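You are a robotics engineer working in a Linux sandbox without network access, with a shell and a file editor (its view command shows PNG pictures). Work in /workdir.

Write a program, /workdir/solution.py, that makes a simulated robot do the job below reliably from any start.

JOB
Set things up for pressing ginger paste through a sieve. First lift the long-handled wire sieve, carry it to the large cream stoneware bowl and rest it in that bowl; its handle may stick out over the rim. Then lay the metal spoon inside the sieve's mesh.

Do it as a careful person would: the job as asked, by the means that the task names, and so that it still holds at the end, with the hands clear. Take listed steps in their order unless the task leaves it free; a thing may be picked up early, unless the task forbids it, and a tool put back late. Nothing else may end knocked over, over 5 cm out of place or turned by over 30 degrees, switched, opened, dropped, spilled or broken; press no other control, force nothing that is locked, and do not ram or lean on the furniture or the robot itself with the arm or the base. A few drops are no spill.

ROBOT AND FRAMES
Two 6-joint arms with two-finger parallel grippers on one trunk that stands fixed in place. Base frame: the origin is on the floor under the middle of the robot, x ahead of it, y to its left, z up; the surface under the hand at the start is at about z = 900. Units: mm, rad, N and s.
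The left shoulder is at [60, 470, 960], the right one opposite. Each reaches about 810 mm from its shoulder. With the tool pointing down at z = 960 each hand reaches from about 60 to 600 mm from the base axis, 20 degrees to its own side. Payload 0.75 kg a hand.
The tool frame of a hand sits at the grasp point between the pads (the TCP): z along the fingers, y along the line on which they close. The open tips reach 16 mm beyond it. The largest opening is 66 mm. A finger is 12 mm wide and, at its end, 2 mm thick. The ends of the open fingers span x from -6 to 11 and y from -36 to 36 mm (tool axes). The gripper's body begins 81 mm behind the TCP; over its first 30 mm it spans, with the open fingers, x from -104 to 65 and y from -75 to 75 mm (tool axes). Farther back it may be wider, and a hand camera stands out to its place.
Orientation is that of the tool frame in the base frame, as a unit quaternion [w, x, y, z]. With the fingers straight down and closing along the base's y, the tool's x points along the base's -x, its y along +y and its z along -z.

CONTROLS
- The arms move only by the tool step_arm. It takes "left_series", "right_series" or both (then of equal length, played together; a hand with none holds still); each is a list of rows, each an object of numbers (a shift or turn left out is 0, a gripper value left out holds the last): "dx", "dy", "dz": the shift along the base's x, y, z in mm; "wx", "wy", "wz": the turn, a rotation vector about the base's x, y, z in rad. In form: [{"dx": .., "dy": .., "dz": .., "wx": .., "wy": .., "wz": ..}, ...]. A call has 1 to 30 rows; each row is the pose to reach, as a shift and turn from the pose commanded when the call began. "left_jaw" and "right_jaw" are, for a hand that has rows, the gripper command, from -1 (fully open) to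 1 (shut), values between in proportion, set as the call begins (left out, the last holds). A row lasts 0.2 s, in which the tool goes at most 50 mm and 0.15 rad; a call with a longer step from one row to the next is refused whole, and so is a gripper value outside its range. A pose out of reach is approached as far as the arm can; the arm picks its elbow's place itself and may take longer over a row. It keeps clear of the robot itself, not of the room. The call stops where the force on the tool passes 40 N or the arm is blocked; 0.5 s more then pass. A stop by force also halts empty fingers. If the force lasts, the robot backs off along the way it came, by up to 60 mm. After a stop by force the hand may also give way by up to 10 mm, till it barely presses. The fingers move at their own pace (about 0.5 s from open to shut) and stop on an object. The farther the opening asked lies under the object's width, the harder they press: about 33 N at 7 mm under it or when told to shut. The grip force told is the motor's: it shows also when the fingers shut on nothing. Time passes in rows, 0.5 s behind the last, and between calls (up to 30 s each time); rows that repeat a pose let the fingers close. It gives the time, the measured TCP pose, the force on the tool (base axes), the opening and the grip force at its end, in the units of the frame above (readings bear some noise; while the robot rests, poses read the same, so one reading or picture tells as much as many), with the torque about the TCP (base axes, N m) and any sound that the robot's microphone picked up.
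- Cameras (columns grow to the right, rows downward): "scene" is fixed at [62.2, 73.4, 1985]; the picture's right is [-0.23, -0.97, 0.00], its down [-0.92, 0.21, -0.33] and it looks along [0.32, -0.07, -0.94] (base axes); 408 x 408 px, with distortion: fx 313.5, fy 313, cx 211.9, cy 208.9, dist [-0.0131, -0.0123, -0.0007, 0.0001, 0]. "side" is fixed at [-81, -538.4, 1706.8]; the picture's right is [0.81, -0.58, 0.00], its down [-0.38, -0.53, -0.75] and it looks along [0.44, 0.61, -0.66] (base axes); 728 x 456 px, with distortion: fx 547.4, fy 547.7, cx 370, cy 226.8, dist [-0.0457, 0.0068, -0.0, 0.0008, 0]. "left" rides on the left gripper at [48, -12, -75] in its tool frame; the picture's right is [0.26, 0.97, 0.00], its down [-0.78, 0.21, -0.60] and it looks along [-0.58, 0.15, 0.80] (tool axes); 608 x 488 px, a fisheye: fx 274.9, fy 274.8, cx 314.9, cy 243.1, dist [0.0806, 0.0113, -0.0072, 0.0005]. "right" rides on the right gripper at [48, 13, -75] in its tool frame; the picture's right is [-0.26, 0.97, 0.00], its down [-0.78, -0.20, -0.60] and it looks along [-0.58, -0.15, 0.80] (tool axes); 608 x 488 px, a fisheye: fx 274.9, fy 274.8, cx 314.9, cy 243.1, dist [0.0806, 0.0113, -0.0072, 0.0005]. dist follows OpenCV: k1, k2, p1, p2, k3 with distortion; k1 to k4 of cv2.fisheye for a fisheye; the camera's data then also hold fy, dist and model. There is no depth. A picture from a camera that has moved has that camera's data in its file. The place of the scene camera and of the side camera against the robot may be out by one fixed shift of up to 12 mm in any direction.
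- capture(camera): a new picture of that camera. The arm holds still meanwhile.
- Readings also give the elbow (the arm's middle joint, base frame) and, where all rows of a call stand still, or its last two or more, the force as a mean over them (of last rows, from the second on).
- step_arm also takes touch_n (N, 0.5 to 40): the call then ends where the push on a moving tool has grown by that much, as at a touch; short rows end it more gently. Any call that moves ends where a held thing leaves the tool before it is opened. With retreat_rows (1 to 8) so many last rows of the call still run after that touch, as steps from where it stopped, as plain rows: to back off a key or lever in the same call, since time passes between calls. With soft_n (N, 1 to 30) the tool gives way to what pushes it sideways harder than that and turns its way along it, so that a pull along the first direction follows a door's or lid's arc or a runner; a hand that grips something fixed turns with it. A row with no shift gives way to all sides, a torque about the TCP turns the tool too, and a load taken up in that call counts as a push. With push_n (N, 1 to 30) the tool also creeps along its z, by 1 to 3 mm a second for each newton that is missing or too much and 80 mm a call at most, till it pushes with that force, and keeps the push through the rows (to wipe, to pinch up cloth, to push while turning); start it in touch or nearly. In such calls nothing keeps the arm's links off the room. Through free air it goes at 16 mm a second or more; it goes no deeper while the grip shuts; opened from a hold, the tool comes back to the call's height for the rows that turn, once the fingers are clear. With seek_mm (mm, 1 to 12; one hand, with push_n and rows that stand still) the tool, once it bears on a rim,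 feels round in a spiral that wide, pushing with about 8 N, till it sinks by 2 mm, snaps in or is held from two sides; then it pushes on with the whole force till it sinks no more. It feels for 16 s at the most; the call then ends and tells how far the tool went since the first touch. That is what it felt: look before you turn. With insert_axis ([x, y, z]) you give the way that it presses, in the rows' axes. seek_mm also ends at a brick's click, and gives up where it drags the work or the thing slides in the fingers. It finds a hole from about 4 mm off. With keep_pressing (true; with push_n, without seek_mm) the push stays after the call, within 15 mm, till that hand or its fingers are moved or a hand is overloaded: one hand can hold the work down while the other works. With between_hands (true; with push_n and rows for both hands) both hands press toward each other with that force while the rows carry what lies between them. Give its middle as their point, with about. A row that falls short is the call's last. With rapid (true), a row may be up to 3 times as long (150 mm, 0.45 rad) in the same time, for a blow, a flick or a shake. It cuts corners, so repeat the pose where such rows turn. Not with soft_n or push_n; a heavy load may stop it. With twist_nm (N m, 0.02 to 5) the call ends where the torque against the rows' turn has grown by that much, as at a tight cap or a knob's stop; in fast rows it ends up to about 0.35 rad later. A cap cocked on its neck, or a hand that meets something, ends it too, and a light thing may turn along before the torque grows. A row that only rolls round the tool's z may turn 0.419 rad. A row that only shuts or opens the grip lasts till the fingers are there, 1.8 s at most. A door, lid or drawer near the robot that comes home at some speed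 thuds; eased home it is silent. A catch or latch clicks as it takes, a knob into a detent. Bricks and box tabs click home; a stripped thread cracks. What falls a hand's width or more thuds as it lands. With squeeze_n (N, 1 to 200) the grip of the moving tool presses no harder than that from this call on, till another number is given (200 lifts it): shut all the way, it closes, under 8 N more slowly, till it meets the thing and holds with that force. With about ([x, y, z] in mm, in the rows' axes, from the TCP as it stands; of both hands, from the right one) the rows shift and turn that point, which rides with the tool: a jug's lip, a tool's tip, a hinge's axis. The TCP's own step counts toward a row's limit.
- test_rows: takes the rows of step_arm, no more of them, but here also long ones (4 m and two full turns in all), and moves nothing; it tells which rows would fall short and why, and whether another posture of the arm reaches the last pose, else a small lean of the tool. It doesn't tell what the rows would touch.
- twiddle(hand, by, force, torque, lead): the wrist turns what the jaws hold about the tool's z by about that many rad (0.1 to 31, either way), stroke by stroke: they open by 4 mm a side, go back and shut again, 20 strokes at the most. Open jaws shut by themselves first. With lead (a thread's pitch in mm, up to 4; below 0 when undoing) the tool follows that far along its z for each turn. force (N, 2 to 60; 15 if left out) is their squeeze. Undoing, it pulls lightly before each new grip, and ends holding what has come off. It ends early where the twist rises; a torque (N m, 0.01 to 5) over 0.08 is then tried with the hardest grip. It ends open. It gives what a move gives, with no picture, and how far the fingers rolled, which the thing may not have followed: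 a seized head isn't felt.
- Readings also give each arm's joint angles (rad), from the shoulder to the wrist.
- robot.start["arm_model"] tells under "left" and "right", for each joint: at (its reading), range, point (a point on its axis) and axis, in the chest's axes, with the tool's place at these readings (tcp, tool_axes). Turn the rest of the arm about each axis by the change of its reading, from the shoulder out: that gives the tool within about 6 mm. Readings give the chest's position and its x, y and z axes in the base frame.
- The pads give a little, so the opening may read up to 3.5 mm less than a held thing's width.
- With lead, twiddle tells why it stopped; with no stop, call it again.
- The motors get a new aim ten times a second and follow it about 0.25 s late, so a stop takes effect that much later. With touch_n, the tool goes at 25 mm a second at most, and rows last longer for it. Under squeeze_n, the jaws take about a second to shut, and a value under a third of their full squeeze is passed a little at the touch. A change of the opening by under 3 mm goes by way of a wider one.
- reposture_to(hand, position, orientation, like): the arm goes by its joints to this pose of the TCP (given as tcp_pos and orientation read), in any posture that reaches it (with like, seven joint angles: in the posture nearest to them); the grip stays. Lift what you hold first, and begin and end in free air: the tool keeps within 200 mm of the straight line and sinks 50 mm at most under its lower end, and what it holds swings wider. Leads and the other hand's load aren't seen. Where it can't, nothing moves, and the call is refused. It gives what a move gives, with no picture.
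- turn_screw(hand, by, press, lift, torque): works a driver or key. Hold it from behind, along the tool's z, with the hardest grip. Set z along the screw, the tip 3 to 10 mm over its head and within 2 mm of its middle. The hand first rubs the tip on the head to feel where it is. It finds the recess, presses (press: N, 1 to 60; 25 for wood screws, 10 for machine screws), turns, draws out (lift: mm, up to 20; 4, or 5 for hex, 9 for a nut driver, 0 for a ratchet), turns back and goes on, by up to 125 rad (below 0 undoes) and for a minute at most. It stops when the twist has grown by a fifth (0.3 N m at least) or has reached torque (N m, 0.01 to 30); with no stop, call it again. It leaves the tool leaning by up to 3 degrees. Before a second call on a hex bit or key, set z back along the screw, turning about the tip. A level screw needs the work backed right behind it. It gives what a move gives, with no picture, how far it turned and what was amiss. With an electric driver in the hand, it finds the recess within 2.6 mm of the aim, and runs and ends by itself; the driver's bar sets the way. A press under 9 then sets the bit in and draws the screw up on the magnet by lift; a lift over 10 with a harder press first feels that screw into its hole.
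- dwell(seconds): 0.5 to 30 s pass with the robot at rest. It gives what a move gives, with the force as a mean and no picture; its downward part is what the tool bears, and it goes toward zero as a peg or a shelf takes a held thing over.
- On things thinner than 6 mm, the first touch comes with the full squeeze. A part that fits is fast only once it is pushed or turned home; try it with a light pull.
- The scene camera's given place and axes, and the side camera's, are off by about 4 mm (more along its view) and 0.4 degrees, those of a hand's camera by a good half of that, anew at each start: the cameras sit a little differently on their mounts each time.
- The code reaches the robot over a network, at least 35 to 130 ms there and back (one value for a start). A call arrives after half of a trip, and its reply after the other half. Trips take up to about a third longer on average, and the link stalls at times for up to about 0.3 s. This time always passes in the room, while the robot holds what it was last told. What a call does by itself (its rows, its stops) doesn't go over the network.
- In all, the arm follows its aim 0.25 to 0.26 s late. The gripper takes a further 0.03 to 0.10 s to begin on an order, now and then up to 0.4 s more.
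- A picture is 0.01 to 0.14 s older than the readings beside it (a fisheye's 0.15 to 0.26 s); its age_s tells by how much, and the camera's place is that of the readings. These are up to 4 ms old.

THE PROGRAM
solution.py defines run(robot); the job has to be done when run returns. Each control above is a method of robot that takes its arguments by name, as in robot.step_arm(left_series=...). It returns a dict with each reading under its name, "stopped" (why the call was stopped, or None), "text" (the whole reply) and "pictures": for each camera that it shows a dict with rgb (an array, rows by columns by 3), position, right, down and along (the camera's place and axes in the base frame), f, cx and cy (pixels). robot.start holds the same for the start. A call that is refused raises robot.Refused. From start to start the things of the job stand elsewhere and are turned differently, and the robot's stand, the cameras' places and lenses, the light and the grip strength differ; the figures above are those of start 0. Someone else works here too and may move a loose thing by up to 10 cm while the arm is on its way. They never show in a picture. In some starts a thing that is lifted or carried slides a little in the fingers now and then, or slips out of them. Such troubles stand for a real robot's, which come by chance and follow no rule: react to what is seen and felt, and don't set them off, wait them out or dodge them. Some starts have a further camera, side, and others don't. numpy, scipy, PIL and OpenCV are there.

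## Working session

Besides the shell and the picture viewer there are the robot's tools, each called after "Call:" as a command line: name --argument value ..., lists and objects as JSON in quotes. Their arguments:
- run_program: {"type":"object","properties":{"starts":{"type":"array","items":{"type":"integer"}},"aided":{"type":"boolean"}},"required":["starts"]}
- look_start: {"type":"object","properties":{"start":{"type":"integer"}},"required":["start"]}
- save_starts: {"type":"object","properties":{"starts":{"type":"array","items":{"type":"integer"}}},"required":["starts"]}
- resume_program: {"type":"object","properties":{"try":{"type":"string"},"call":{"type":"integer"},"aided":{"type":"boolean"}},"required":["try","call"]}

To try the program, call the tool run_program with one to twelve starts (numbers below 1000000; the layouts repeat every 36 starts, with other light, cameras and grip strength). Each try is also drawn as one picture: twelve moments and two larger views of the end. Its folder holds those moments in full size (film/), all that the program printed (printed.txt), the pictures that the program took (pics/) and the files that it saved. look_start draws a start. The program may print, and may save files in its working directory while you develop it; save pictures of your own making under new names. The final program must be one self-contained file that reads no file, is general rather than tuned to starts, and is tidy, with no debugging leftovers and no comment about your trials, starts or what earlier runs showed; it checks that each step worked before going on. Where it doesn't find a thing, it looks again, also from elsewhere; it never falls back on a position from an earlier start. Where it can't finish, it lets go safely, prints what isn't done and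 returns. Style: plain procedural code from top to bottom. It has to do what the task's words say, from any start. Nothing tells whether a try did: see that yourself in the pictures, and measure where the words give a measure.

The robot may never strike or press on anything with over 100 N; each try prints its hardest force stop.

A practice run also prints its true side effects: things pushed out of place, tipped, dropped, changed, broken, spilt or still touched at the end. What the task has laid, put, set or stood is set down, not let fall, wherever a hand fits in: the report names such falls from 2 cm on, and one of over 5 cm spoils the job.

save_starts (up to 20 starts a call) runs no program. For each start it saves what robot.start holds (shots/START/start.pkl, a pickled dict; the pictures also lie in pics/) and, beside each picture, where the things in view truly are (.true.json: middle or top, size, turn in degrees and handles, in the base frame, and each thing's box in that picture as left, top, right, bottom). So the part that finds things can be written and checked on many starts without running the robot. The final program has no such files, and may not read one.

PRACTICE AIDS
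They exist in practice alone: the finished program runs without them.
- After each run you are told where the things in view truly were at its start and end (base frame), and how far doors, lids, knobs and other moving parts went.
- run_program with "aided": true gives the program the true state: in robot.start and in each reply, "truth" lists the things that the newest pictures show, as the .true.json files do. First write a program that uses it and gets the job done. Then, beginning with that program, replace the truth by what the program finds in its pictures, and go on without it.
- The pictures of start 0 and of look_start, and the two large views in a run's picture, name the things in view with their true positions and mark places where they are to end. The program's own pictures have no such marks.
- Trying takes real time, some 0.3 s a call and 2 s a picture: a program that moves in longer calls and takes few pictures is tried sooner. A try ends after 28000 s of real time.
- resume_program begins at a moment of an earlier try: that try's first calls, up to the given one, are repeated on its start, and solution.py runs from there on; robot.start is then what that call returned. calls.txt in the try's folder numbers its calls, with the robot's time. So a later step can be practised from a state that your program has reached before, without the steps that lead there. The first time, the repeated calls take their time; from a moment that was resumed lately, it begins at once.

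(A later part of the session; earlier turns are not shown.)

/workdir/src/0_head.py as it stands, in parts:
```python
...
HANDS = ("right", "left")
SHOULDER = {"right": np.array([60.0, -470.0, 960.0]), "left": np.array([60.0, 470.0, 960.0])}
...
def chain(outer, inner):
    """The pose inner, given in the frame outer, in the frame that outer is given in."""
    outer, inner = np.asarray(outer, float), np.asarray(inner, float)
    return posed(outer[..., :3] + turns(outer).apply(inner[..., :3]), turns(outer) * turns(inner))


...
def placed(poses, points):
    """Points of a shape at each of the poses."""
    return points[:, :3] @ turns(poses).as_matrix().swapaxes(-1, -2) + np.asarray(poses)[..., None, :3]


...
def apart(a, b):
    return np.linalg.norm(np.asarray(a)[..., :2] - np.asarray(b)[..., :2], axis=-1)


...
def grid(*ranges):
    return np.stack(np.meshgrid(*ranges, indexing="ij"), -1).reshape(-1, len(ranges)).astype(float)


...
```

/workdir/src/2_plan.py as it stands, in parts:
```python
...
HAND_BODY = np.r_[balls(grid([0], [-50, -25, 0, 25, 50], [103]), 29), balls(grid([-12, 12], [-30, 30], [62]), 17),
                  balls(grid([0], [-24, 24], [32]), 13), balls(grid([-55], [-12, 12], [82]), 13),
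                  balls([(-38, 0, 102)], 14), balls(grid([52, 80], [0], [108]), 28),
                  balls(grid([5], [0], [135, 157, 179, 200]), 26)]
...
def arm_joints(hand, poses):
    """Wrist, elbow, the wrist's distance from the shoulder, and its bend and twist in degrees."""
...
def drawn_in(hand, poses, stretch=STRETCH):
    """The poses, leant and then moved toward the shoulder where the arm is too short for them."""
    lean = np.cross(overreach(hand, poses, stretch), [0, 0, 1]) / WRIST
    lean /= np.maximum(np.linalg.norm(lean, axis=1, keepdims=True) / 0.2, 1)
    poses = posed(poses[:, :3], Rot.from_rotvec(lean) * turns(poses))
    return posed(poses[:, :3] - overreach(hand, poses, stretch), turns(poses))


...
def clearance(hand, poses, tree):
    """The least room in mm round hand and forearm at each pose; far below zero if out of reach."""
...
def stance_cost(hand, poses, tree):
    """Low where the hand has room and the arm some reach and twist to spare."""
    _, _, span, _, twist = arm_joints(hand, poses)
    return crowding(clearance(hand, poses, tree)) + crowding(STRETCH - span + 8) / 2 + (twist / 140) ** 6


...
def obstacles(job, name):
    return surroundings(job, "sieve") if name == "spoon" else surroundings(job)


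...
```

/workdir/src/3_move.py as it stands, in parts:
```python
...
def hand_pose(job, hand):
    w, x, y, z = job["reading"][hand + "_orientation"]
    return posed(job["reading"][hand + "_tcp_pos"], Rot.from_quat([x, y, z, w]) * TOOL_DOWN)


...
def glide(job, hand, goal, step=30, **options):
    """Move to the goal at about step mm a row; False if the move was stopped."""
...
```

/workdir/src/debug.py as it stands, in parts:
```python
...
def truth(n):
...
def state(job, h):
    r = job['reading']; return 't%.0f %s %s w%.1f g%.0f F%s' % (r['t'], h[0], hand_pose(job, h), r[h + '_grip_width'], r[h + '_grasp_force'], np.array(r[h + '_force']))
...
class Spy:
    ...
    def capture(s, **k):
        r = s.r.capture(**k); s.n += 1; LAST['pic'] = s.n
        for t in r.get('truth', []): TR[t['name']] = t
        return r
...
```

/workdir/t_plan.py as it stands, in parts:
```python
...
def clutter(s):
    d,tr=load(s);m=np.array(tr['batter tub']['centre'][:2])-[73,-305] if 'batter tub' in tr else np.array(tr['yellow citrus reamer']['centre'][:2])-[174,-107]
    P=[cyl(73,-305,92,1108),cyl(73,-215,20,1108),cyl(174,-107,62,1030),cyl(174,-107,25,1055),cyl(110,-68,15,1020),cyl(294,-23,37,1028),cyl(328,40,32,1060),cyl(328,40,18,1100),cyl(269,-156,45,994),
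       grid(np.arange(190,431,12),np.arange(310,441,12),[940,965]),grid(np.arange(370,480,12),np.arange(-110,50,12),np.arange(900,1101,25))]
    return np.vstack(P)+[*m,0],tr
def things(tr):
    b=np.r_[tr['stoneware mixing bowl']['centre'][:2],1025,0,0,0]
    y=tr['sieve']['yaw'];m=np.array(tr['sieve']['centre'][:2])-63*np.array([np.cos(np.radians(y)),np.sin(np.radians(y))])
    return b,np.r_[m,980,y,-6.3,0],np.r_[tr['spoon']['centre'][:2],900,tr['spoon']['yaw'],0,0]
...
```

```bash
cd /workdir; cat t_plan2.py t_m.py ed.py mkprobe.sh fits.py film.py; cat p5.py
```

```text
from t_plan import *
from multiprocessing import Pool
def one(s):
    C,tr=clutter(s);b,sv,sp=things(tr);t0=time.time()
    job=dict(clutter=C,bowl=b,sieve=sv,spoon=sp,setbacks=0);out=['%2d D=%.0f'%(s,apart(b,SHOULDER['right']))]
    job['ground']=np.array([chain(sv,[-60,0,0,0,0,0])[:2],chain(sv,[150,0,0,0,0,0])[:2],b[:2],sp[:2]])
    for name in('sieve','spoon'):
        for k in range(3):
            c,hand,g,via=plan_move(job,name)
            tree=surroundings(job,'sieve') if name=='spoon' else surroundings(job)
            room=clearance(hand,chain(job[name],g)[None],tree)[0]
            G=carried(name,g)
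            if via is None:
                _,rest=plan_rest(job,name,hand,G);h=chain(rest,G)
                out.append('   %s %.1f %s s%.0f y%.0f t%.0f room %.0f -> rest %s hand %s room %.0f'%(name,c,hand,g[0],g[3],g[4],room,(chain(invert(job['sieve']),rest) if name=='spoon' else rest)[3:6],h[2:],clearance(hand,h[None],tree)[0]))
                job[name]=rest
                if name=='sieve': job[name][2]=997;job[name][4]=17
                break
            out.append('   %s %.1f %s s%.0f y%.0f t%.0f room %.0f -> VIA %s'%(name,c,hand,g[0],g[3],g[4],room,via[[0,1,3]]));job[name]=via
    out[0]+=' %.1fs'%(time.time()-t0)
    return '\n'.join(out)
for l in Pool(2).map(one,eval(sys.argv[1])): print(l)
from t_plan import *
for s in eval(sys.argv[1]):
    C,tr=clutter(s);b,sv,sp=things(tr)
    job=dict(clutter=C,bowl=b,sieve=sv,spoon=sp,setbacks=0)
    job['ground']=np.array([chain(sv,[-60,0,0,0,0,0])[:2],chain(sv,[150,0,0,0,0,0])[:2],b[:2],sp[:2]])
    job['sieve']=np.r_[b[:2],997,-120,17,0]
    tree=obstacles(job,'spoon')
    print(s,'bowl',b[:2],'sieve',sv[:2],'spoon',sp[[0,1,3]],'dR %.0f dL %.0f'%(apart(sp,SHOULDER['right']),apart(sp,SHOULDER['left'])))
    for hand in HANDS:
        for x in (-85,-70,-50,-30,-12,0,20,63):
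            G=grid([x],[0],[16],np.arange(-180,180,10),np.arange(-8,65,4),[-28,-14,0,14,28])
            G=G[np.abs(wrap(2*G[:,3]))<=80]
            P=chain(sp,G);r=clearance(hand,P,tree);c=stance_cost(hand,P,tree)+(wrap(2*G[:,3])/48)**2+(G[:,5]/16)**2
            i=c.argmin()
            if c[i]<60: print('    ',hand,x,'cost %.1f'%c[i],'room %.0f'%r[i],G[i,3:],'span %.0f'%arm_joints(hand,P[i][None])[2][0])
def sub(f,a,b):
    f='/workdir/src/'+f+'.py';s=open(f).read(); assert s.count(a)==1,(f,a,s.count(a)); open(f,'w').write(s.replace(a,b))
def cut(f,a,b,new):
    f='/workdir/src/'+f+'.py';s=open(f).read(); i=s.index(a); j=s.index(b,i) if b else len(s); open(f,'w').write(s[:i]+new+s[j:])
#!/bin/sh
# mkprobe.sh file : library + debug hooks + probe's run
cd /workdir; cat src/0_head.py src/1_vision.py src/1b_find.py src/2_plan.py src/3_move.py src/4_act.py $1 src/debug.py > solution.py
from dl import *
run=glob.glob(f'runs/{sys.argv[1]}*')[0];ims=[]
caps=[int(l.split()[0]) for l in open(run+'/calls.txt') if 'capture' in l]
files=[f for f in sorted(glob.glob(run+'/pics/*.png')) if '/000_' not in f]
def pic(n): return loadpic(files[caps.index(n)])
if __name__=='__main__':
  for n in eval(sys.argv[2]):
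    c=pic(n);items=[]
    if os.path.exists(f'{run}/fit{n}.npz'):
        z=np.load(f'{run}/fit{n}.npz');items=[(z['model'],z['pose'])]
    ims.append(label(draw(c,items,float(sys.argv[4]) if len(sys.argv)>4 else 1),str(n)))
  save('a',tile(ims,int(sys.argv[3])))
import sys,glob,cv2,numpy as np
from lib0 import tile
ims=[]
for a in sys.argv[2:]:
    r,idx=a.split(':');fs=sorted(glob.glob(f'runs/{r}/film/*.png'))
    for i in eval(f'[{idx}]'):
        im=cv2.imread(fs[i]);im=cv2.resize(im,(400,400));cv2.putText(im,r[4:]+' '+fs[i].split('/')[-1][:-4],(4,16),0,0.5,(0,255,255),1);ims.append(im)
cv2.imwrite('v/b.png',tile(ims,int(sys.argv[1])))
def run(robot):
    job={'robot':robot,'reading':robot.start};h='right'
    def W():return job['reading'][h+'_grip_width'],job['reading'][h+'_grasp_force']
    robot.capture(camera=h);print(hand_pose(job,h),truth('spoon'),W())
    for sq in (200,12,5,2):
        set_jaws(job,h,0,squeeze=sq);print(sq,W())
    set_jaws(job,h,30);print(job['reading']['text'][-200:]);robot.capture(camera=h);print(truth('spoon'))
    for sq in (200,12,5,2):
        set_jaws(job,h,0,squeeze=sq);print(sq,W())
    robot.capture(camera=h)
```

```bash
cd /workdir; ls runs/026_start123; cat t_plan.py; cat > t_lay.py <<'E'
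from t_plan import *
for s in range(36):
    C,tr=clutter(s);b,sv,sp=things(tr)
    print(s,'bowl',b[:2],'sieve',sv[[0,1,3]],'spoon',sp[[0,1,3]],'dR %.0f dL %.0f'%(apart(sp,SHOULDER['right']),apart(sp,SHOULDER['left'])))
E
OMP_NUM_THREADS=1 python t_lay.py
```

```text
calls.txt
film
film.png
fit110.npz
fit115.npz
fit119.npz
fit144.npz
fit147.npz
fit15.npz
fit152.npz
fit157.npz
fit186.npz
fit190.npz
fit20.npz
fit205.npz
fit210.npz
fit23.npz
fit233.npz
fit238.npz
fit261.npz
fit267.npz
fit289.npz
fit294.npz
fit316.npz
fit319.npz
fit339.npz
fit45.npz
fit49.npz
fit52.npz
fit65.npz
fit69.npz
fit73.npz
log.txt
pics
printed.txt
solution.py
import sys,time
from dl import *
from lib0 import load
np.set_printoptions(suppress=True,precision=0,linewidth=190)
def cyl(x,y,r,top): return np.vstack([ring(q,z=z,count=max(6,int(q/1.5)))+[x,y,0] for z in np.arange(top,899,-12) for q in ([r] if z<top else np.arange(r,0,-12))])
def clutter(s):
    d,tr=load(s);m=np.array(tr['batter tub']['centre'][:2])-[73,-305] if 'batter tub' in tr else np.array(tr['yellow citrus reamer']['centre'][:2])-[174,-107]
    P=[cyl(73,-305,92,1108),cyl(73,-215,20,1108),cyl(174,-107,62,1030),cyl(174,-107,25,1055),cyl(110,-68,15,1020),cyl(294,-23,37,1028),cyl(328,40,32,1060),cyl(328,40,18,1100),cyl(269,-156,45,994),
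       grid(np.arange(190,431,12),np.arange(310,441,12),[940,965]),grid(np.arange(370,480,12),np.arange(-110,50,12),np.arange(900,1101,25))]
    return np.vstack(P)+[*m,0],tr
def things(tr):
    b=np.r_[tr['stoneware mixing bowl']['centre'][:2],1025,0,0,0]
    y=tr['sieve']['yaw'];m=np.array(tr['sieve']['centre'][:2])-63*np.array([np.cos(np.radians(y)),np.sin(np.radians(y))])
    return b,np.r_[m,980,y,-6.3,0],np.r_[tr['spoon']['centre'][:2],900,tr['spoon']['yaw'],0,0]
if __name__=='__main__':
  for s in range(36):
    C,tr=clutter(s);b,sv,sp=things(tr)
    tree=cKDTree(np.vstack([C,placed(b,BOWL_WALL)]))
    out='%2d'%s
    for hand in HANDS:
        G=grid([118],[0],[0],[0,180],np.arange(-20,52,4),[0])
        r=clearance(hand,chain(sv,G),tree)
        out+=' | '+hand[0]+' sieve '+''.join(' %d:[%d,%d]'%(f,G[(r>12)&(G[:,3]==f),4].min(),G[(r>12)&(G[:,3]==f),4].max()) for f in(0,180) if ((r>12)&(G[:,3]==f)).any())
    print(out)
    for hand in HANDS:
        G=grid([-80,-60,-40,-20,0,15],[0],[15],np.r_[np.arange(-30,31,10),180+np.arange(-30,31,10)],np.arange(-8,49,4),[0])
        r=clearance(hand,chain(sp,G),tree);i=np.argmax(np.minimum(r,30)-abs(wrap(2*G[:,3]))*.05)
        print('      spoon',hand,'n',(r>12).sum(),'fwd',((r>12)&(G[:,3]<90)).sum(),'best %.0f'%r[i],G[i])
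0 bowl [357. 147.] sieve [ 336. -139.  -87.] spoon [587. -62.  19.] dR 666 dL 749
1 bowl [400.  70.] sieve [ 350. -167.  -90.] spoon [579. -81. -94.] dR 649 dL 757
2 bowl [450. 120.] sieve [ 400. -117.  -90.] spoon [ 569. -116.   63.] dR 620 dL 776
3 bowl [450. 309.] sieve [450.  33. -90.] spoon [630.  70.   0.] dR 785 dL 696
4 bowl [367. 115.] sieve [ 350. -167.  -90.] spoon [ 515. -140.  -74.] dR 562 dL 761
5 bowl [400.  70.] sieve [ 350. -167.  -90.] spoon [ 582. -112.  180.] dR 633 dL 782
6 bowl [450.  20.] sieve [ 400. -217.  -90.] spoon [ 647. -118.   85.] dR 684 dL 831
7 bowl [360. 114.] sieve [ 350. -167.  -90.] spoon [585. -90. -75.] dR 648 dL 768
8 bowl [375. 138.] sieve [ 350. -167.  -90.] spoon [592. -68.  78.] dR 667 dL 757
9 bowl [400.  20.] sieve [ 350. -217.  -90.] spoon [ 588. -164.  179.] dR 610 dL 825
10 bowl [400. 170.] sieve [350. -67. -90.] spoon [509. -68. 110.] dR 603 dL 701
11 bowl [406. 114.] sieve [ 400. -167.  -90.] spoon [ 580. -130.    0.] dR 621 dL 794
12 bowl [380. 134.] sieve [ 350. -167.  -90.] spoon [ 605.  -70. -169.] dR 676 dL 767
13 bowl [360. 117.] sieve [ 350. -167.  -90.] spoon [ 493. -162.  100.] dR 531 dL 766
14 bowl [450. 120.] sieve [ 400. -117.  -90.] spoon [642. -52.   5.] dR 717 dL 782
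15 bowl [408. 153.] sieve [ 400. -117.  -90.] spoon [646.  28. 155.] dR 769 dL 734
16 bowl [400.  70.] sieve [ 350. -167.  -90.] spoon [561. -98.  90.] dR 624 dL 757
17 bowl [400.  20.] sieve [ 350. -217.  -90.] spoon [ 571. -145.  -95.] dR 606 dL 800
18 bowl [421. 150.] sieve [ 400. -117.  -90.] spoon [580. -80.   0.] dR 650 dL 757
19 bowl [362. 195.] sieve [350. -67. -90.] spoon [567.  47. -90.] dR 724 dL 660
20 bowl [400.  70.] sieve [ 350. -167.  -90.] spoon [579. -65. -93.] dR 658 dL 745
21 bowl [400.  20.] sieve [ 350. -217.  -90.] spoon [ 577. -157.  173.] dR 604 dL 813
22 bowl [400. 170.] sieve [350. -67. -90.] spoon [641.   9. 163.] dR 753 dL 742
23 bowl [365.  59.] sieve [ 350. -217.  -90.] spoon [ 582. -157.    2.] dR 609 dL 816
24 bowl [400. 170.] sieve [350. -67. -90.] spoon [516. -69.  60.] dR 607 dL 706
25 bowl [375.  95.] sieve [ 350. -167.  -90.] spoon [ 530. -130.    0.] dR 580 dL 762
26 bowl [427.  95.] sieve [ 400. -167.  -90.] spoon [ 580. -130.    0.] dR 621 dL 794
27 bowl [400.  70.] sieve [ 350. -167.  -90.] spoon [568. -80.  87.] dR 640 dL 749
28 bowl [450. 220.] sieve [400. -17. -90.] spoon [635.  99. -87.] dR 809 dL 684
29 bowl [399. 145.] sieve [ 400. -117.  -90.] spoon [580. -80.   0.] dR 650 dL 757
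30 bowl [353.  84.] sieve [ 350. -217.  -90.] spoon [ 531. -207.  104.] dR 539 dL 825
31 bowl [400.  70.] sieve [ 350. -167.  -90.] spoon [598. -80. -84.] dR 664 dL 769
32 bowl [368. 149.] sieve [ 350. -167.  -90.] spoon [ 522. -118.  -93.] dR 581 dL 748
33 bowl [364. 175.] sieve [ 350. -167.  -90.] spoon [ 541. -101. -135.] dR 606 dL 747
34 bowl [351.  88.] sieve [ 350. -167.  -90.] spoon [ 528. -118.  -92.] dR 586 dL 752
35 bowl [418. 252.] sieve [400. -17. -90.] spoon [580.  20.   0.] dR 714 dL 688
```

View /workdir/runs/026_start123/film.png

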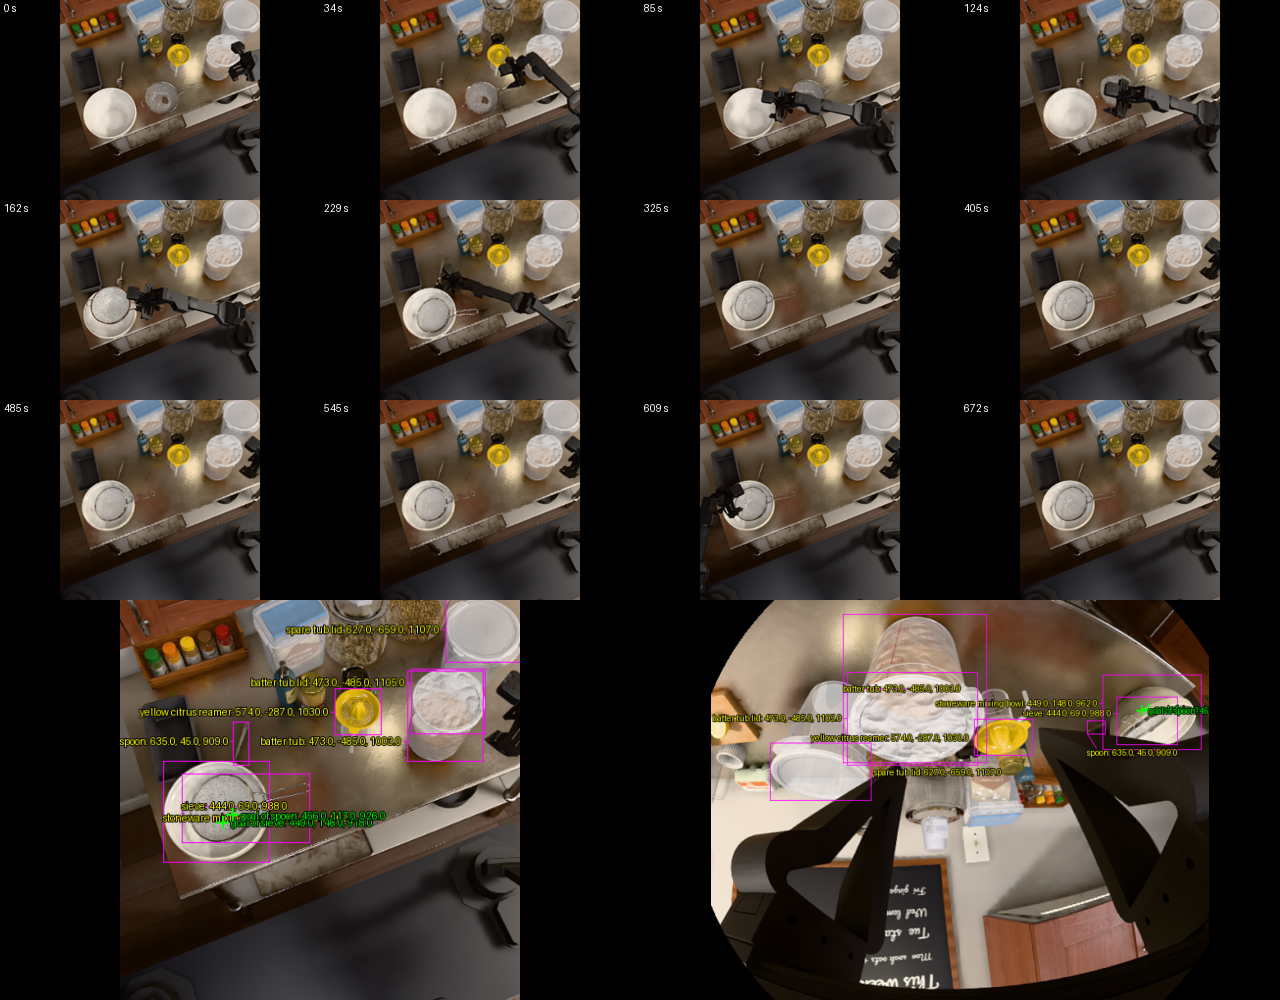

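```bash
cd /workdir; OMP_NUM_THREADS=1 python t_m.py "[15,22,28]"; OMP_NUM_THREADS=1 python t_plan2.py "range(36)" | cut -c1-130
```

```text
15 bowl [408. 153.] sieve [ 400. -117.] spoon [646.  28. 155.] dR 769 dL 734
     right 20 cost 58.2 room -13 [-140.   64.   14.] span 586
     right 63 cost 14.2 room 1 [-140.   52.   28.] span 582
     left 0 cost 46.1 room -11 [140.  52.  14.] span 582
     left 20 cost 14.6 room -3 [160.  44.   0.] span 586
     left 63 cost 24.2 room -7 [170.  32. -14.] span 582
22 bowl [400. 170.] sieve [350. -67.] spoon [641.   9. 163.] dR 753 dL 742
     right -12 cost 56.6 room -13 [-150.   64.   14.] span 584
     right 0 cost 22.6 room -5 [-160.   56.   28.] span 582
     right 20 cost 8.3 room 7 [-140.   52.   14.] span 587
     right 63 cost 4.1 room 13 [-150.   48.   14.] span 579
     left -12 cost 46.1 room -11 [-180.   60.  -28.] span 579
     left 0 cost 37.8 room -10 [-180.   52.  -14.] span 587
     left 20 cost 8.5 room 3 [160.  48. -14.] span 585
     left 63 cost 6.1 room 5 [170.  32. -14.] span 585
28 bowl [450. 220.] sieve [400. -17.] spoon [635.  99. -87.] dR 809 dL 684
     left -85 cost 36.8 room -10 [ 0. 48.  0.] span 586
     left -50 cost 39.2 room -10 [40. 24. 14.] span 582
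     left -30 cost 39.9 room -10 [40. 32.  0.] span 580
     left -12 cost 30.4 room -8 [10. 20. 28.] span 582
     left 0 cost 16.8 room -2 [20. 24. 28.] span 585
     left 20 cost 13.0 room 3 [40. 36. 28.] span 587
     left 63 cost 13.9 room 0 [30. 44. 28.] span 583
 0 D=685 9.7s
   sieve 0.3 right s116 y180 t19 room 37 -> rest [-115.   25.    0.] hand [1049.   65.   21.    0.] room 38
   spoon 5.0 right s10 y10 t36 room 29 -> VIA [ 411. -102.  -64.]
   spoon 1.0 left s10 y0 t36 room 29 -> rest [160. -28.   8.] hand [993.  40.  -8.   0.] room 32
 1 D=638 3.9s
   sieve 0.2 right s116 y180 t22 room 38 -> rest [-120.   25.    0.] hand [1049.   60.   21.    0.] room 38
   spoon 3.9 right s-12 y180 t32 room 24 -> rest [-20. -28.  -6.] hand [982.  42.  44.  -0.] room 18
 2 D=707 10.7s
   sieve 0.8 right s116 y180 t22 room 38 -> rest [-125.   22.    0.] hand [1043.   55.   24.   -0.] room 35
   spoon 12.5 right s10 y0 t24 room 29 -> VIA [ 408. -106.  -86.]
   spoon 6.3 left s10 y20 t52 room 7 -> rest [160. -28.   8.] hand [993.  30.   8.   0.] room 20
 3 D=871 4.1s
   sieve 2.7 right s116 y180 t22 room 38 -> VIA [ 472.   33. -171.]
   sieve 0.1 left s116 y180 t22 room 38 -> rest [160.  25.   0.] hand [1049.  -20.   21.    0.] room 38
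   spoon 2.1 left s0 y-20 t44 room 24 -> rest [180. -28.   0.] hand [1000.  -20.   -1.    0.] room 30
 4 D=661 4.1s
   sieve 0.2 right s116 y180 t22 room 38 -> rest [-120.   25.    0.] hand [1049.   60.   21.    0.] room 38
   spoon 3.6 right s-12 y180 t32 room 30 -> rest [ 20. -28.   6.] hand [982.  78.  44.   0.] room 18
 5 D=638 3.8s
   sieve 0.2 right s116 y180 t22 room 38 -> rest [-120.   25.    0.] hand [1049.   60.   21.    0.] room 38
   spoon 3.1 right s-12 y180 t32 room 30 -> rest [-20. -28.  -6.] hand [982.  42.  44.  -0.] room 18
 6 D=626 3.4s
   sieve 0.2 right s116 y180 t22 room 38 -> rest [-130.   25.    0.] hand [1049.   50.   21.   -0.] room 38
   spoon 4.9 right s0 y-10 t44 room 20 -> rest [160. -12.  24.] hand [999.  15.  14.  16.] room 16
 7 D=657 4.1s
   sieve 0.2 right s116 y180 t22 room 38 -> rest [-115.   25.    0.] hand [1049.   65.   21.    0.] room 38
   spoon 4.6 right s-12 y170 t32 room 24 -> rest [-20. -28.  -6.] hand [982.  47.  44.   0.] room 18
 8 D=685 9.4s
   sieve 0.3 right s116 y180 t22 room 38 -> rest [-115.   25.    0.] hand [1049.   65.   21.    0.] room 38
   spoon 6.4 right s0 y0 t32 room 24 -> VIA [ 409. -121.  -58.]
   spoon 1.8 left s0 y0 t36 room 22 -> rest [160. -28.   8.] hand [1000.   40.   -8.    0.] room 28
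 9 D=596 3.9s
   sieve 0.2 right s116 y180 t19 room 38 -> rest [-125.   25.    0.] hand [1049.   55.   21.    0.] room 38
   spoon 2.4 right s10 y180 t24 room 32 -> rest [ 40. -12.  11.] hand [995.  94.  23.   0.] room 18
10 D=725 9.6s
   sieve 1.7 right s116 y180 t22 room 38 -> rest [-120.   19.    0.] hand [1038.   60.   27.    0.] room 30
   spoon 4.6 right s10 y0 t16 room 26 -> VIA [409. -75. -58.]
   spoon 0.7 left s10 y0 t32 room 28 -> rest [170. -28.   4.] hand [993.  48. -13.  -0.] room 37
11 D=679 8.8s
   sieve 0.2 right s116 y180 t22 room 38 -> rest [-120.   25.    0.] hand [1049.   60.   21.    0.] room 38
   spoon 7.7 right s10 y10 t24 room 32 -> VIA [ 402. -120.  -72.]
   spoon 4.1 left s20 y0 t40 room 11 -> rest [170. -28.   4.] hand [986.  48.  -5.  -0.] room 33
12 D=684 9.4s
   sieve 0.2 right s116 y180 t22 room 38 -> rest [-120.   25.    0.] hand [1049.   60.   21.    0.] room 38
   spoon 4.3 right s10 y190 t36 room 29 -> VIA [ 355. -105.  -86.]
   spoon 1.0 left s10 y0 t32 room 23 -> rest [160. -28.   8.] hand [993.  35. -12.  -0.] room 34
13 D=659 4.2s
   sieve 0.2 right s116 y180 t22 room 38 -> rest [-115.   25.    0.] hand [1049.   65.   21.    0.] room 38
   spoon 4.2 right s-12 y190 t32 room 30 -> rest [-20. -28.  -6.] hand [982.  47.  44.   0.] room 18
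14 D=707 15.6s
   sieve 0.8 right s116 y180 t22 room 38 -> rest [-125.   22.    0.] hand [1043.   55.   24.   -0.] room 35
   spoon 19.6 right s0 y10 t44 room 20 -> VIA [ 409. -217.  -84.]
   spoon 10.9 right s10 y170 t36 room 24 -> VIA [ 418. -106.  -77.]
   spoon 6.6 left s10 y20 t52 room 6 -> rest [160. -28.   8.] hand [993.  30.   8.   0.] room 20
15 D=714 9.1s
   sieve 1.0 right s116 y180 t22 room 38 -> rest [-120.   22.    0.] hand [1043.   60.   24.    0.] room 35
   spoon 25.1 right s63 y220 t52 room 1 -> VIA [402. -95. -88.]
   spoon 1.2 left s10 y10 t36 room 24 -> rest [170. -28.   4.] hand [993.  48.  -9.   0.] room 35
16 D=638 3.9s
   sieve 0.2 right s116 y180 t22 room 38 -> rest [-120.   25.    0.] hand [1049.   60.   21.    0.] room 38
   spoon 4.7 right s10 y-10 t44 room 23 -> rest [140. -12.  30.] hand [995.   3.  17.  17.] room 12
17 D=596 3.9s
   sieve 0.2 right s116 y180 t19 room 38 -> rest [-125.   25.    0.] hand [1049.   55.   21.    0.] room 38
   spoon 2.9 right s-12 y170 t24 room 26 -> rest [ 20. -28.   6.] hand [982.  73.  36.  -0.] room 22
18 D=717 8.9s
   sieve 1.2 right s116 y180 t22 room 38 -> rest [-120.   22.    0.] hand [1043.   60.   24.    0.] room 35
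   spoon 6.1 right s0 y0 t24 room 26 -> VIA [430. -91. -62.]
   spoon 1.4 left s10 y0 t36 room 20 -> rest [170. -28.   4.] hand [993.  48.  -9.   0.] room 35
19 D=730 3.9s
   sieve 1.9 right s116 y180 t22 room 38 -> rest [-115.   19.    0.] hand [1038.   65.   27.    0.] room 30
   spoon 1.7 left s10 y20 t40 room 26 -> rest [170. -28.   4.] hand [993.  53.  -5.  -0.] room 33
20 D=638 3.9s
   sieve 0.2 right s116 y180 t22 room 38 -> rest [-120.   25.    0.] hand [1049.   60.   21.    0.] room 38
   spoon 4.1 right s-12 y170 t32 room 24 -> rest [-20. -28.  -6.] hand [982.  42.  44.  -0.] room 18
21 D=596 3.8s
   sieve 0.2 right s116 y180 t19 room 38 -> rest [-125.   25.    0.] hand [1049.   55.   21.    0.] room 38
   spoon 2.6 right s-12 y180 t24 room 32 -> rest [ 20. -28.   6.] hand [982.  73.  36.  -0.] room 22
22 D=725 9.3s
   sieve 1.7 right s116 y180 t22 room 38 -> rest [-120.   19.    0.] hand [1038.   60.   27.    0.] room 30
   spoon 12.6 right s63 y210 t48 room 13 -> VIA [364. -95. -95.]
   spoon 0.8 left s10 y0 t36 room 27 -> rest [170. -28.   4.] hand [993.  48.  -9.   0.] room 35
23 D=611 4.0s
   sieve 0.2 right s116 y180 t19 room 38 -> rest [-120.   25.    0.] hand [1049.   60.   21.    0.] room 38
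   spoon 2.8 right s10 y0 t24 room 32 -> rest [-110.  -12.  -35.] hand [995. 142.   6. -17.] room 16
24 D=725 9.4s
   sieve 1.7 right s116 y180 t22 room 38 -> rest [-120.   19.    0.] hand [1038.   60.   27.    0.] room 30
   spoon 4.2 right s10 y0 t24 room 26 -> VIA [383. -75. -65.]
   spoon 0.8 left s0 y0 t24 room 24 -> rest [170. -28.   4.] hand [1000.   48.  -21.   -0.] room 36
25 D=647 6.0s
   sieve 0.2 right s116 y180 t22 room 38 -> rest [-120.   25.    0.] hand [1049.   60.   21.    0.] room 38
   spoon 5.3 right s-12 y0 t44 room 24 -> rest [-150.  -12.  -27.] hand [1004.  106.   16.  -17.] room 13
26 D=674 8.9s
   sieve 0.2 right s116 y180 t22 room 38 -> rest [-125.   25.    0.] hand [1049.   55.   21.    0.] room 38
   spoon 7.8 right s10 y0 t32 room 30 -> VIA [ 449. -166.  -76.]
   spoon 4.3 right s-12 y180 t36 room 29 -> rest [ 10. -28.   3.] hand [981.  64.  47.   0.] room 15
27 D=638 4.0s
   sieve 0.2 right s116 y180 t22 room 38 -> rest [-120.   25.    0.] hand [1049.   60.   21.    0.] room 38
   spoon 4.7 right s10 y-10 t44 room 24 -> rest [140. -12.  30.] hand [995.   3.  17.  17.] room 12
28 D=793 6.1s
   sieve 2.7 right s116 y180 t22 room 38 -> VIA [437. -13. 173.]
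   sieve 0.1 left s116 y180 t22 room 38 -> rest [145.  25.   0.] hand [1049.  -35.   21.    0.] room 38
   spoon 13.7 left s20 y40 t36 room 3 -> rest [-180.  -28.   -0.] hand [986. -35.  -9.   0.] room 38
29 D=702 9.3s
   sieve 0.7 right s116 y180 t22 room 38 -> rest [-120.   22.    0.] hand [1043.   60.   24.    0.] room 35
   spoon 5.1 right s0 y10 t32 room 30 -> VIA [ 420. -105.  -60.]
   spoon 1.2 left s0 y0 t36 room 24 -> rest [170. -28.   4.] hand [1000.   48.   -9.    0.] room 31
30 D=627 4.1s
   sieve 0.2 right s116 y180 t19 room 38 -> rest [-120.   25.    0.] hand [1049.   60.   21.    0.] room 38
   spoon 3.1 right s-12 y190 t24 room 32 -> rest [ 20. -28.   6.] hand [982.  78.  36.   0.] room 22
31 D=638 3.7s
   sieve 0.2 right s116 y180 t22 room 38 -> rest [-120.   25.    0.] hand [1049.   60.   21.    0.] room 38
   spoon 4.7 right s-12 y170 t32 room 24 -> rest [-20. -28.  -6.] hand [982.  42.  44.  -0.] room 18
32 D=691 9.6s
   sieve 0.4 right s116 y180 t22 room 38 -> rest [-115.   25.    0.] hand [1049.   65.   21.    0.] room 38
   spoon 3.6 right s10 y180 t16 room 34 -> VIA [ 381. -107.  -72.]
   spoon 0.9 left s10 y0 t36 room 25 -> rest [160. -28.   8.] hand [993.  40.  -8.   0.] room 32
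33 D=713 9.4s
   sieve 1.0 right s116 y180 t22 room 38 -> rest [-115.   22.    0.] hand [1043.   65.   24.    0.] room 35
   spoon 3.2 right s10 y180 t16 room 34 -> VIA [389. -55. -65.]
   spoon 0.4 left s10 y0 t24 room 32 -> rest [160. -28.   8.] hand [993.  40. -20.   0.] room 37
34 D=629 4.0s
   sieve 0.2 right s116 y180 t22 room 38 -> rest [-120.   25.    0.] hand [1049.   60.   21.    0.] room 38
   spoon 2.8 right s-12 y180 t24 room 32 -> rest [ 20. -28.   6.] hand [982.  78.  36.   0.] room 22
35 D=806 4.2s
   sieve 2.8 right s116 y180 t22 room 38 -> VIA [422.  -4. 180.]
   sieve 0.1 left s116 y180 t22 room 38 -> rest [150.  25.   0.] hand [1049.  -30.   21.   -0.] room 38
   spoon 2.0 left s0 y-20 t44 room 24 -> rest [-180.  -28.   -0.] hand [1000.  -30.   -1.   -0.] room 30
```

```bash
cd /workdir; cat > t_drag.py <<'E'
from t_plan import *
for s in eval(sys.argv[1]):
    C,tr=clutter(s);b,sv,sp=things(tr)
    job=dict(clutter=C,bowl=b,sieve=sv,spoon=sp,setbacks=0)
    job['sieve']=np.r_[b[:2],997,-120 if s!=28 else 145,17,0]
    tree=obstacles(job,'spoon')
    print(s,'bowl',b[:2],'sieve',sv[:2],'spoon',sp[[0,1,3]])
    for hand in HANDS:
        for x in (-85,-50,0,63):
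            p=chain(sp,[x,0,6,0,0,0])
            G=grid(*p[:3,None],np.arange(-180,180,5),np.arange(-8,70,2),[0])
            P=chain(G,[0,0,16,0,0,0]);r=clearance(hand,P,tree);c=stance_cost(hand,P,tree)
            i=c.argmin()
            if c[i]<200: print('    ',hand,x,'cost %.1f'%c[i],'room %.0f'%r[i],P[i],'span %.0f'%arm_joints(hand,P[i][None])[2][0],'floor %.0f'%((placed(P[i],HAND_BODY)[:,2]-HAND_BODY[:,3]).min()-900))
E
OMP_NUM_THREADS=1 python t_drag.py "[15,22,28]"
```

```text
15 bowl [408. 153.] sieve [ 400. -117.] spoon [646.  28. 155.]
     right 0 cost 20.2 room -6 [635.  19. 914.  40.  60.   0.] span 585 floor -6
     right 63 cost 2.7 room 14 [581.  45. 916.  50.  50.   0.] span 587 floor 14
     left 0 cost 16.1 room -4 [637.  35. 917. -40.  46.   0.] span 587 floor 22
     left 63 cost 28.5 room -8 [583.  60. 920. -40.  30.  -0.] span 580 floor 35
22 bowl [400. 170.] sieve [350. -67.] spoon [641.   9. 163.]
     right 0 cost 4.5 room 6 [631.   1. 915.  40.  54.   0.] span 583 floor 6
     right 63 cost 0.6 room 22 [573.  19. 917.  45.  46.  -0.] span 573 floor 22
     left 0 cost 8.6 room 1 [633.  18. 916. -50.  50.  -0.] span 587 floor 14
     left 63 cost 5.1 room 6 [575.  34. 920. -50.  32.   0.] span 585 floor 34
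28 bowl [450. 220.] sieve [400. -17.] spoon [635.  99. -87.]
     right 63 cost 20.1 room -6 [628.  27. 914.  40.  60.   0.] span 584 floor -6
     left -85 cost 40.6 room -11 [630. 196. 917. -85.  48.   0.] span 578 floor 18
     left -50 cost 24.6 room -7 [626. 152. 921. -25.  24.  -0.] span 587 floor 37
     left 0 cost 15.2 room -3 [627. 103. 920. -25.  32.  -0.] span 586 floor 34
     left 63 cost 4.7 room 6 [627.  39. 917. -15.  48.  -0.] span 584 floor 18
```

```bash
cd /workdir; python - <<'E'
import cv2,numpy as np
from lib0 import tile
ims=[]
for s in (15,22,28):
    for c in ('scene','side'):
        im=cv2.imread(f'shots/{s}/pics/000_{c}.png');ims.append(cv2.resize(im,(640,int(640*im.shape[0]/im.shape[1]))) if c=='side' else cv2.resize(im,(400,400)))
H=400
rows=[np.hstack([cv2.resize(ims[2*i],(400,H)),cv2.resize(ims[2*i+1],(640,H))]) for i in range(3)]
cv2.imwrite('v/a.png',np.vstack(rows))
E
```

```text
(no output)
```

View /workdir/v/a.png

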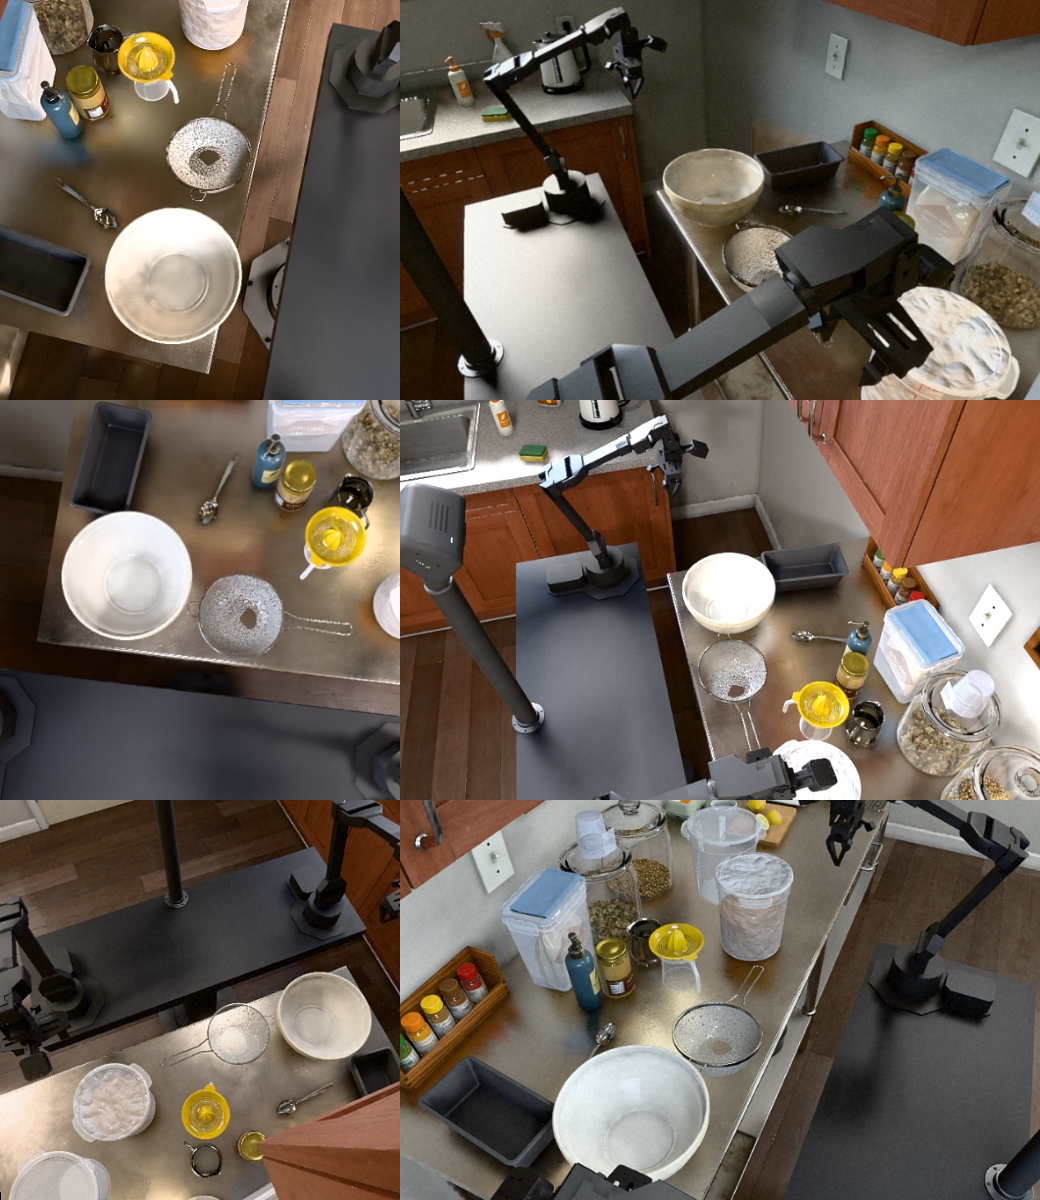

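```bash
cd /workdir; sed -n 143,175p runs/026_start123/calls.txt | cut -c1-170; grep -n "SURVEY bowl" runs/026_start123/log.txt | cut -c1-110 | head -7; tail -5 runs/026_start123/printed.txt | cut -c1-300
```

```text
143 276.8 s capture
144 277.4 s capture
145 281.4 s step_arm
146 282.8 s step_arm
147 282.8 s capture
148 284.7 s step_arm
149 286.7 s step_arm
150 287.7 s step_arm
151 288.6 s step_arm
152 288.7 s capture
153 290.6 s step_arm
154 291.9 s step_arm
155 292.9 s step_arm
156 293.8 s step_arm
157 293.9 s capture
158 296.4 s step_arm
159 297.4 s step_arm
160 298.9 s step_arm
161 300.3 s step_arm
162 301.8 s step_arm
163 303.8 s step_arm
164 305.9 s step_arm
165 307.9 s step_arm
166 309.5 s step_arm
167 311.2 s step_arm
168 313.2 s step_arm
169 314.6 s step_arm
170 316.0 s step_arm
171 316.9 s step_arm
172 318.1 s step_arm
173 321.3 s step_arm
174 325.2 s step_arm
175 325.3 s capture
1:SURVEY bowl 1.75 [4 -5 0 0] | sieve_in_bowl 0.40 [63 -110 73 22] | sieve 0.80 [3 -6 0 0] | rea 2.4[580 -294]
16:SURVEY bowl 1.74 [4 -5 0 0] | sieve_in_bowl 0.40 [65 -76 72 22] | sieve 0.88 [2 -6 0 0] | rea 2.4[580 -294]
27:SURVEY bowl 1.74 [4 -5 0 0] | sieve_in_bowl 0.39 [12 -122 71 22] | sieve 0.97 [0 -9 1 0] | rea 2.4[580 -294
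45:SURVEY bowl 1.71 [4 -5 0 0] | sieve_in_bowl 0.97 [6 -6 -1 -1] | sieve 0.64 [52 -174 -149 -23] | rea 2.4[582
60:SURVEY bowl 1.71 [4 -5 0 0] | sieve_in_bowl 0.95 [4 -6 -1 -1] | sieve 0.64 [53 -177 -151 -23] | rea 2.4[580
83:SURVEY bowl 1.70 [4 -5 0 0] | sieve_in_bowl 0.99 [1 -10 0 -1] | sieve 0.63 [-9 -167 -162 -22] | rea 2.0[582
92:SURVEY bowl 1.70 [4 -5 0 0] | sieve_in_bowl 0.99 [1 -11 0 -1] | sieve 0.64 [-9 -167 -162 -22] | rea 1.8[582
Not done: the spoon is not in the sieve; it did not work out in twelve goes
```

```bash
cd /workdir; cat > p6.py <<'E'
def run(robot):
    job={'robot':robot,'reading':robot.start};h='left'
    def peekb(tag):
        robot.capture(camera='scene');robot.capture(camera='side');print(tag,state(job,h),'bowl',truth('bowl')[:2],'sieve',truth('sieve'),'elbow',job['reading']['left_elbow'],'span',arm_joints(h,hand_pose(job,h)[None])[2])
    peekb('start')
    g=drawn_in(h,np.array([[636,60,961,-43,45,0.]]))[0];s=hand_pose(job,h)
    for f in (.33,.66,1,1.4):
        glide(job,h,s+(g-s)*f,10);peekb(f)
E
./mkprobe.sh p6.py
```

```text
(no output)
```

Call:
resume_program --try "026_start123" --call 151 --aided true

```text
start 123: the program ran to its end; ended at 295 s after 15 calls; force stops 1, the hardest at 40 N; side effects: china bowl was pushed out of place; china bowl is still touched; sieve does not stay where it was left; picture: runs/027_start123/film.png
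truly, at the start (base frame, mm): sieve middle [400.0, -180.0, 946.0], turned -90.0 degrees; stoneware mixing bowl middle [408.0, 153.0, 962.0], turned 91.0 degrees; spoon middle [646.0, 28.0, 909.0], turned 155.0 degrees; batter tub lid middle [473.0, -485.0, 1105.0], turned -90.0 degrees; batter tub middle [473.0, -485.0, 1003.0], turned -90.0 degrees; yellow citrus reamer middle [574.0, -287.0, 1030.0], turned -90.0 degrees; spare tub lid middle [627.0, -659.0, 1107.0], turned -90.0 degrees; juicer cup middle [566.0, -286.0, 961.0], turned -90.0 degrees; spare tub middle [627.0, -662.0, 1004.0], turned -90.0 degrees
truly, at the end (base frame, mm): sieve middle [444.0, 69.0, 997.0], turned -96.0 degrees; stoneware mixing bowl middle [441.0, 151.0, 982.0], turned 87.0 degrees; spoon middle [635.0, 45.0, 909.0], turned 149.0 degrees; loaf tin middle [710.0, 200.0, 935.0], turned -6.0 degrees; hand soap bottle middle [733.0, -140.0, 986.0], turned -65.0 degrees; hand soap pump middle [725.0, -136.0, 1091.0], slid to -0.0 (shut 0.0, open 12.0); ginger paste jar middle [694.0, -203.0, 962.0], turned -70.0 degrees; gold jar lid middle [694.0, -203.0, 1022.0], turned -70.0 degrees; batter tub lid middle [473.0, -485.0, 1105.0], turned -90.0 degrees; left lid clip middle [841.0, -119.0, 1100.0], turned to 0.0 degrees (shut 0.0, open 110.0); juicer cup middle [566.0, -286.0, 961.0], turned -90.0 degrees; spice jar middle [958.0, 19.0, 958.0], turned -70.0 degrees; spice jar middle [958.0, 71.0, 958.0], turned -90.0 degrees; brown sugar bag middle [844.0, -209.0, 992.0], turned -83.0 degrees; front lid clip middle [788.0, -216.0, 1100.0], turned to 0.0 degrees (shut 0.0, open 110.0); lid middle [958.0, 19.0, 1002.0], turned -70.0 degrees
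truly, parts that move: hand soap pump slides from 0 (shut) to 12 (open) mm: -0 at the start, -0 to -0 on the way, -0 at the end; front lid clip turns from 0 (shut) to 110 (open) degrees: 0 at the start, 0 to 0 on the way, 0 at the end; left lid clip turns from 0 (shut) to 110 (open) degrees: 0 at the start, 0 to 0 on the way, 0 at the end
start t289 l [625.  54. 970. -44.  45.   1.] w41.9 g0 F[ 3.  2. 17.] bowl [437. 155.] sieve [ 458.  139. 1006. -104.   13.  -21.] elbow [273.9, 320.9, 1119.0] span [581.]
0.33 t290 l [627.  53. 968. -43.  45.   0.] w41.9 g0 F[-11.   9.  13.] bowl [439. 154.] sieve [ 460.  138. 1007. -103.   13.  -22.] elbow [275.9, 319.8, 1116.1] span [583.]
0.66 t291 l [629.  53. 964. -42.  45.  -1.] w41.9 g0 F[-15.   9.  12.] bowl [440. 153.] sieve [ 463.  138. 1007. -102.   12.  -24.] elbow [279.0, 320.1, 1112.1] span [584.]
1 t292 l [629.  53. 963. -43.  45.  -1.] w41.9 g0 F[-31.  16.  10.] bowl [440. 154.] sieve [ 464.  137. 1007. -102.   12.  -23.] elbow [279.9, 320.0, 1111.2] span [585.]
1.4 t294 l [634.  58. 965. -42.  45.  -1.] w41.9 g0 F[-28.  15.  -1.] bowl [441. 151.] sieve [ 465.  136. 1008.  -99.   12.  -23.] elbow [282.0, 321.9, 1110.1] span [585.]
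```

```bash
cd /workdir; ls runs/027_start123/pics | tail -12; python - <<'E'
import cv2,numpy as np,glob
fs=sorted(glob.glob('runs/027_start123/pics/*.png'))
sc=[f for f in fs if 'scene' in f][-1];sd=[f for f in fs if 'side' in f][-1]
a=cv2.imread(sc);b=cv2.imread(sd);print(a.shape,b.shape)
a=cv2.resize(a,None,fx=800/a.shape[0],fy=800/a.shape[0],interpolation=cv2.INTER_CUBIC);b=cv2.resize(b,None,fx=800/b.shape[0],fy=800/b.shape[0],interpolation=cv2.INTER_CUBIC)
cv2.imwrite('v/a.png',np.hstack([a,b]))
E
```

```text
188_scene.json
188_scene.png
189_side.json
189_side.png
191_scene.json
191_scene.png
192_side.json
192_side.png
195_scene.json
195_scene.png
196_side.json
196_side.png
(408, 408, 3) (456, 728, 3)
```

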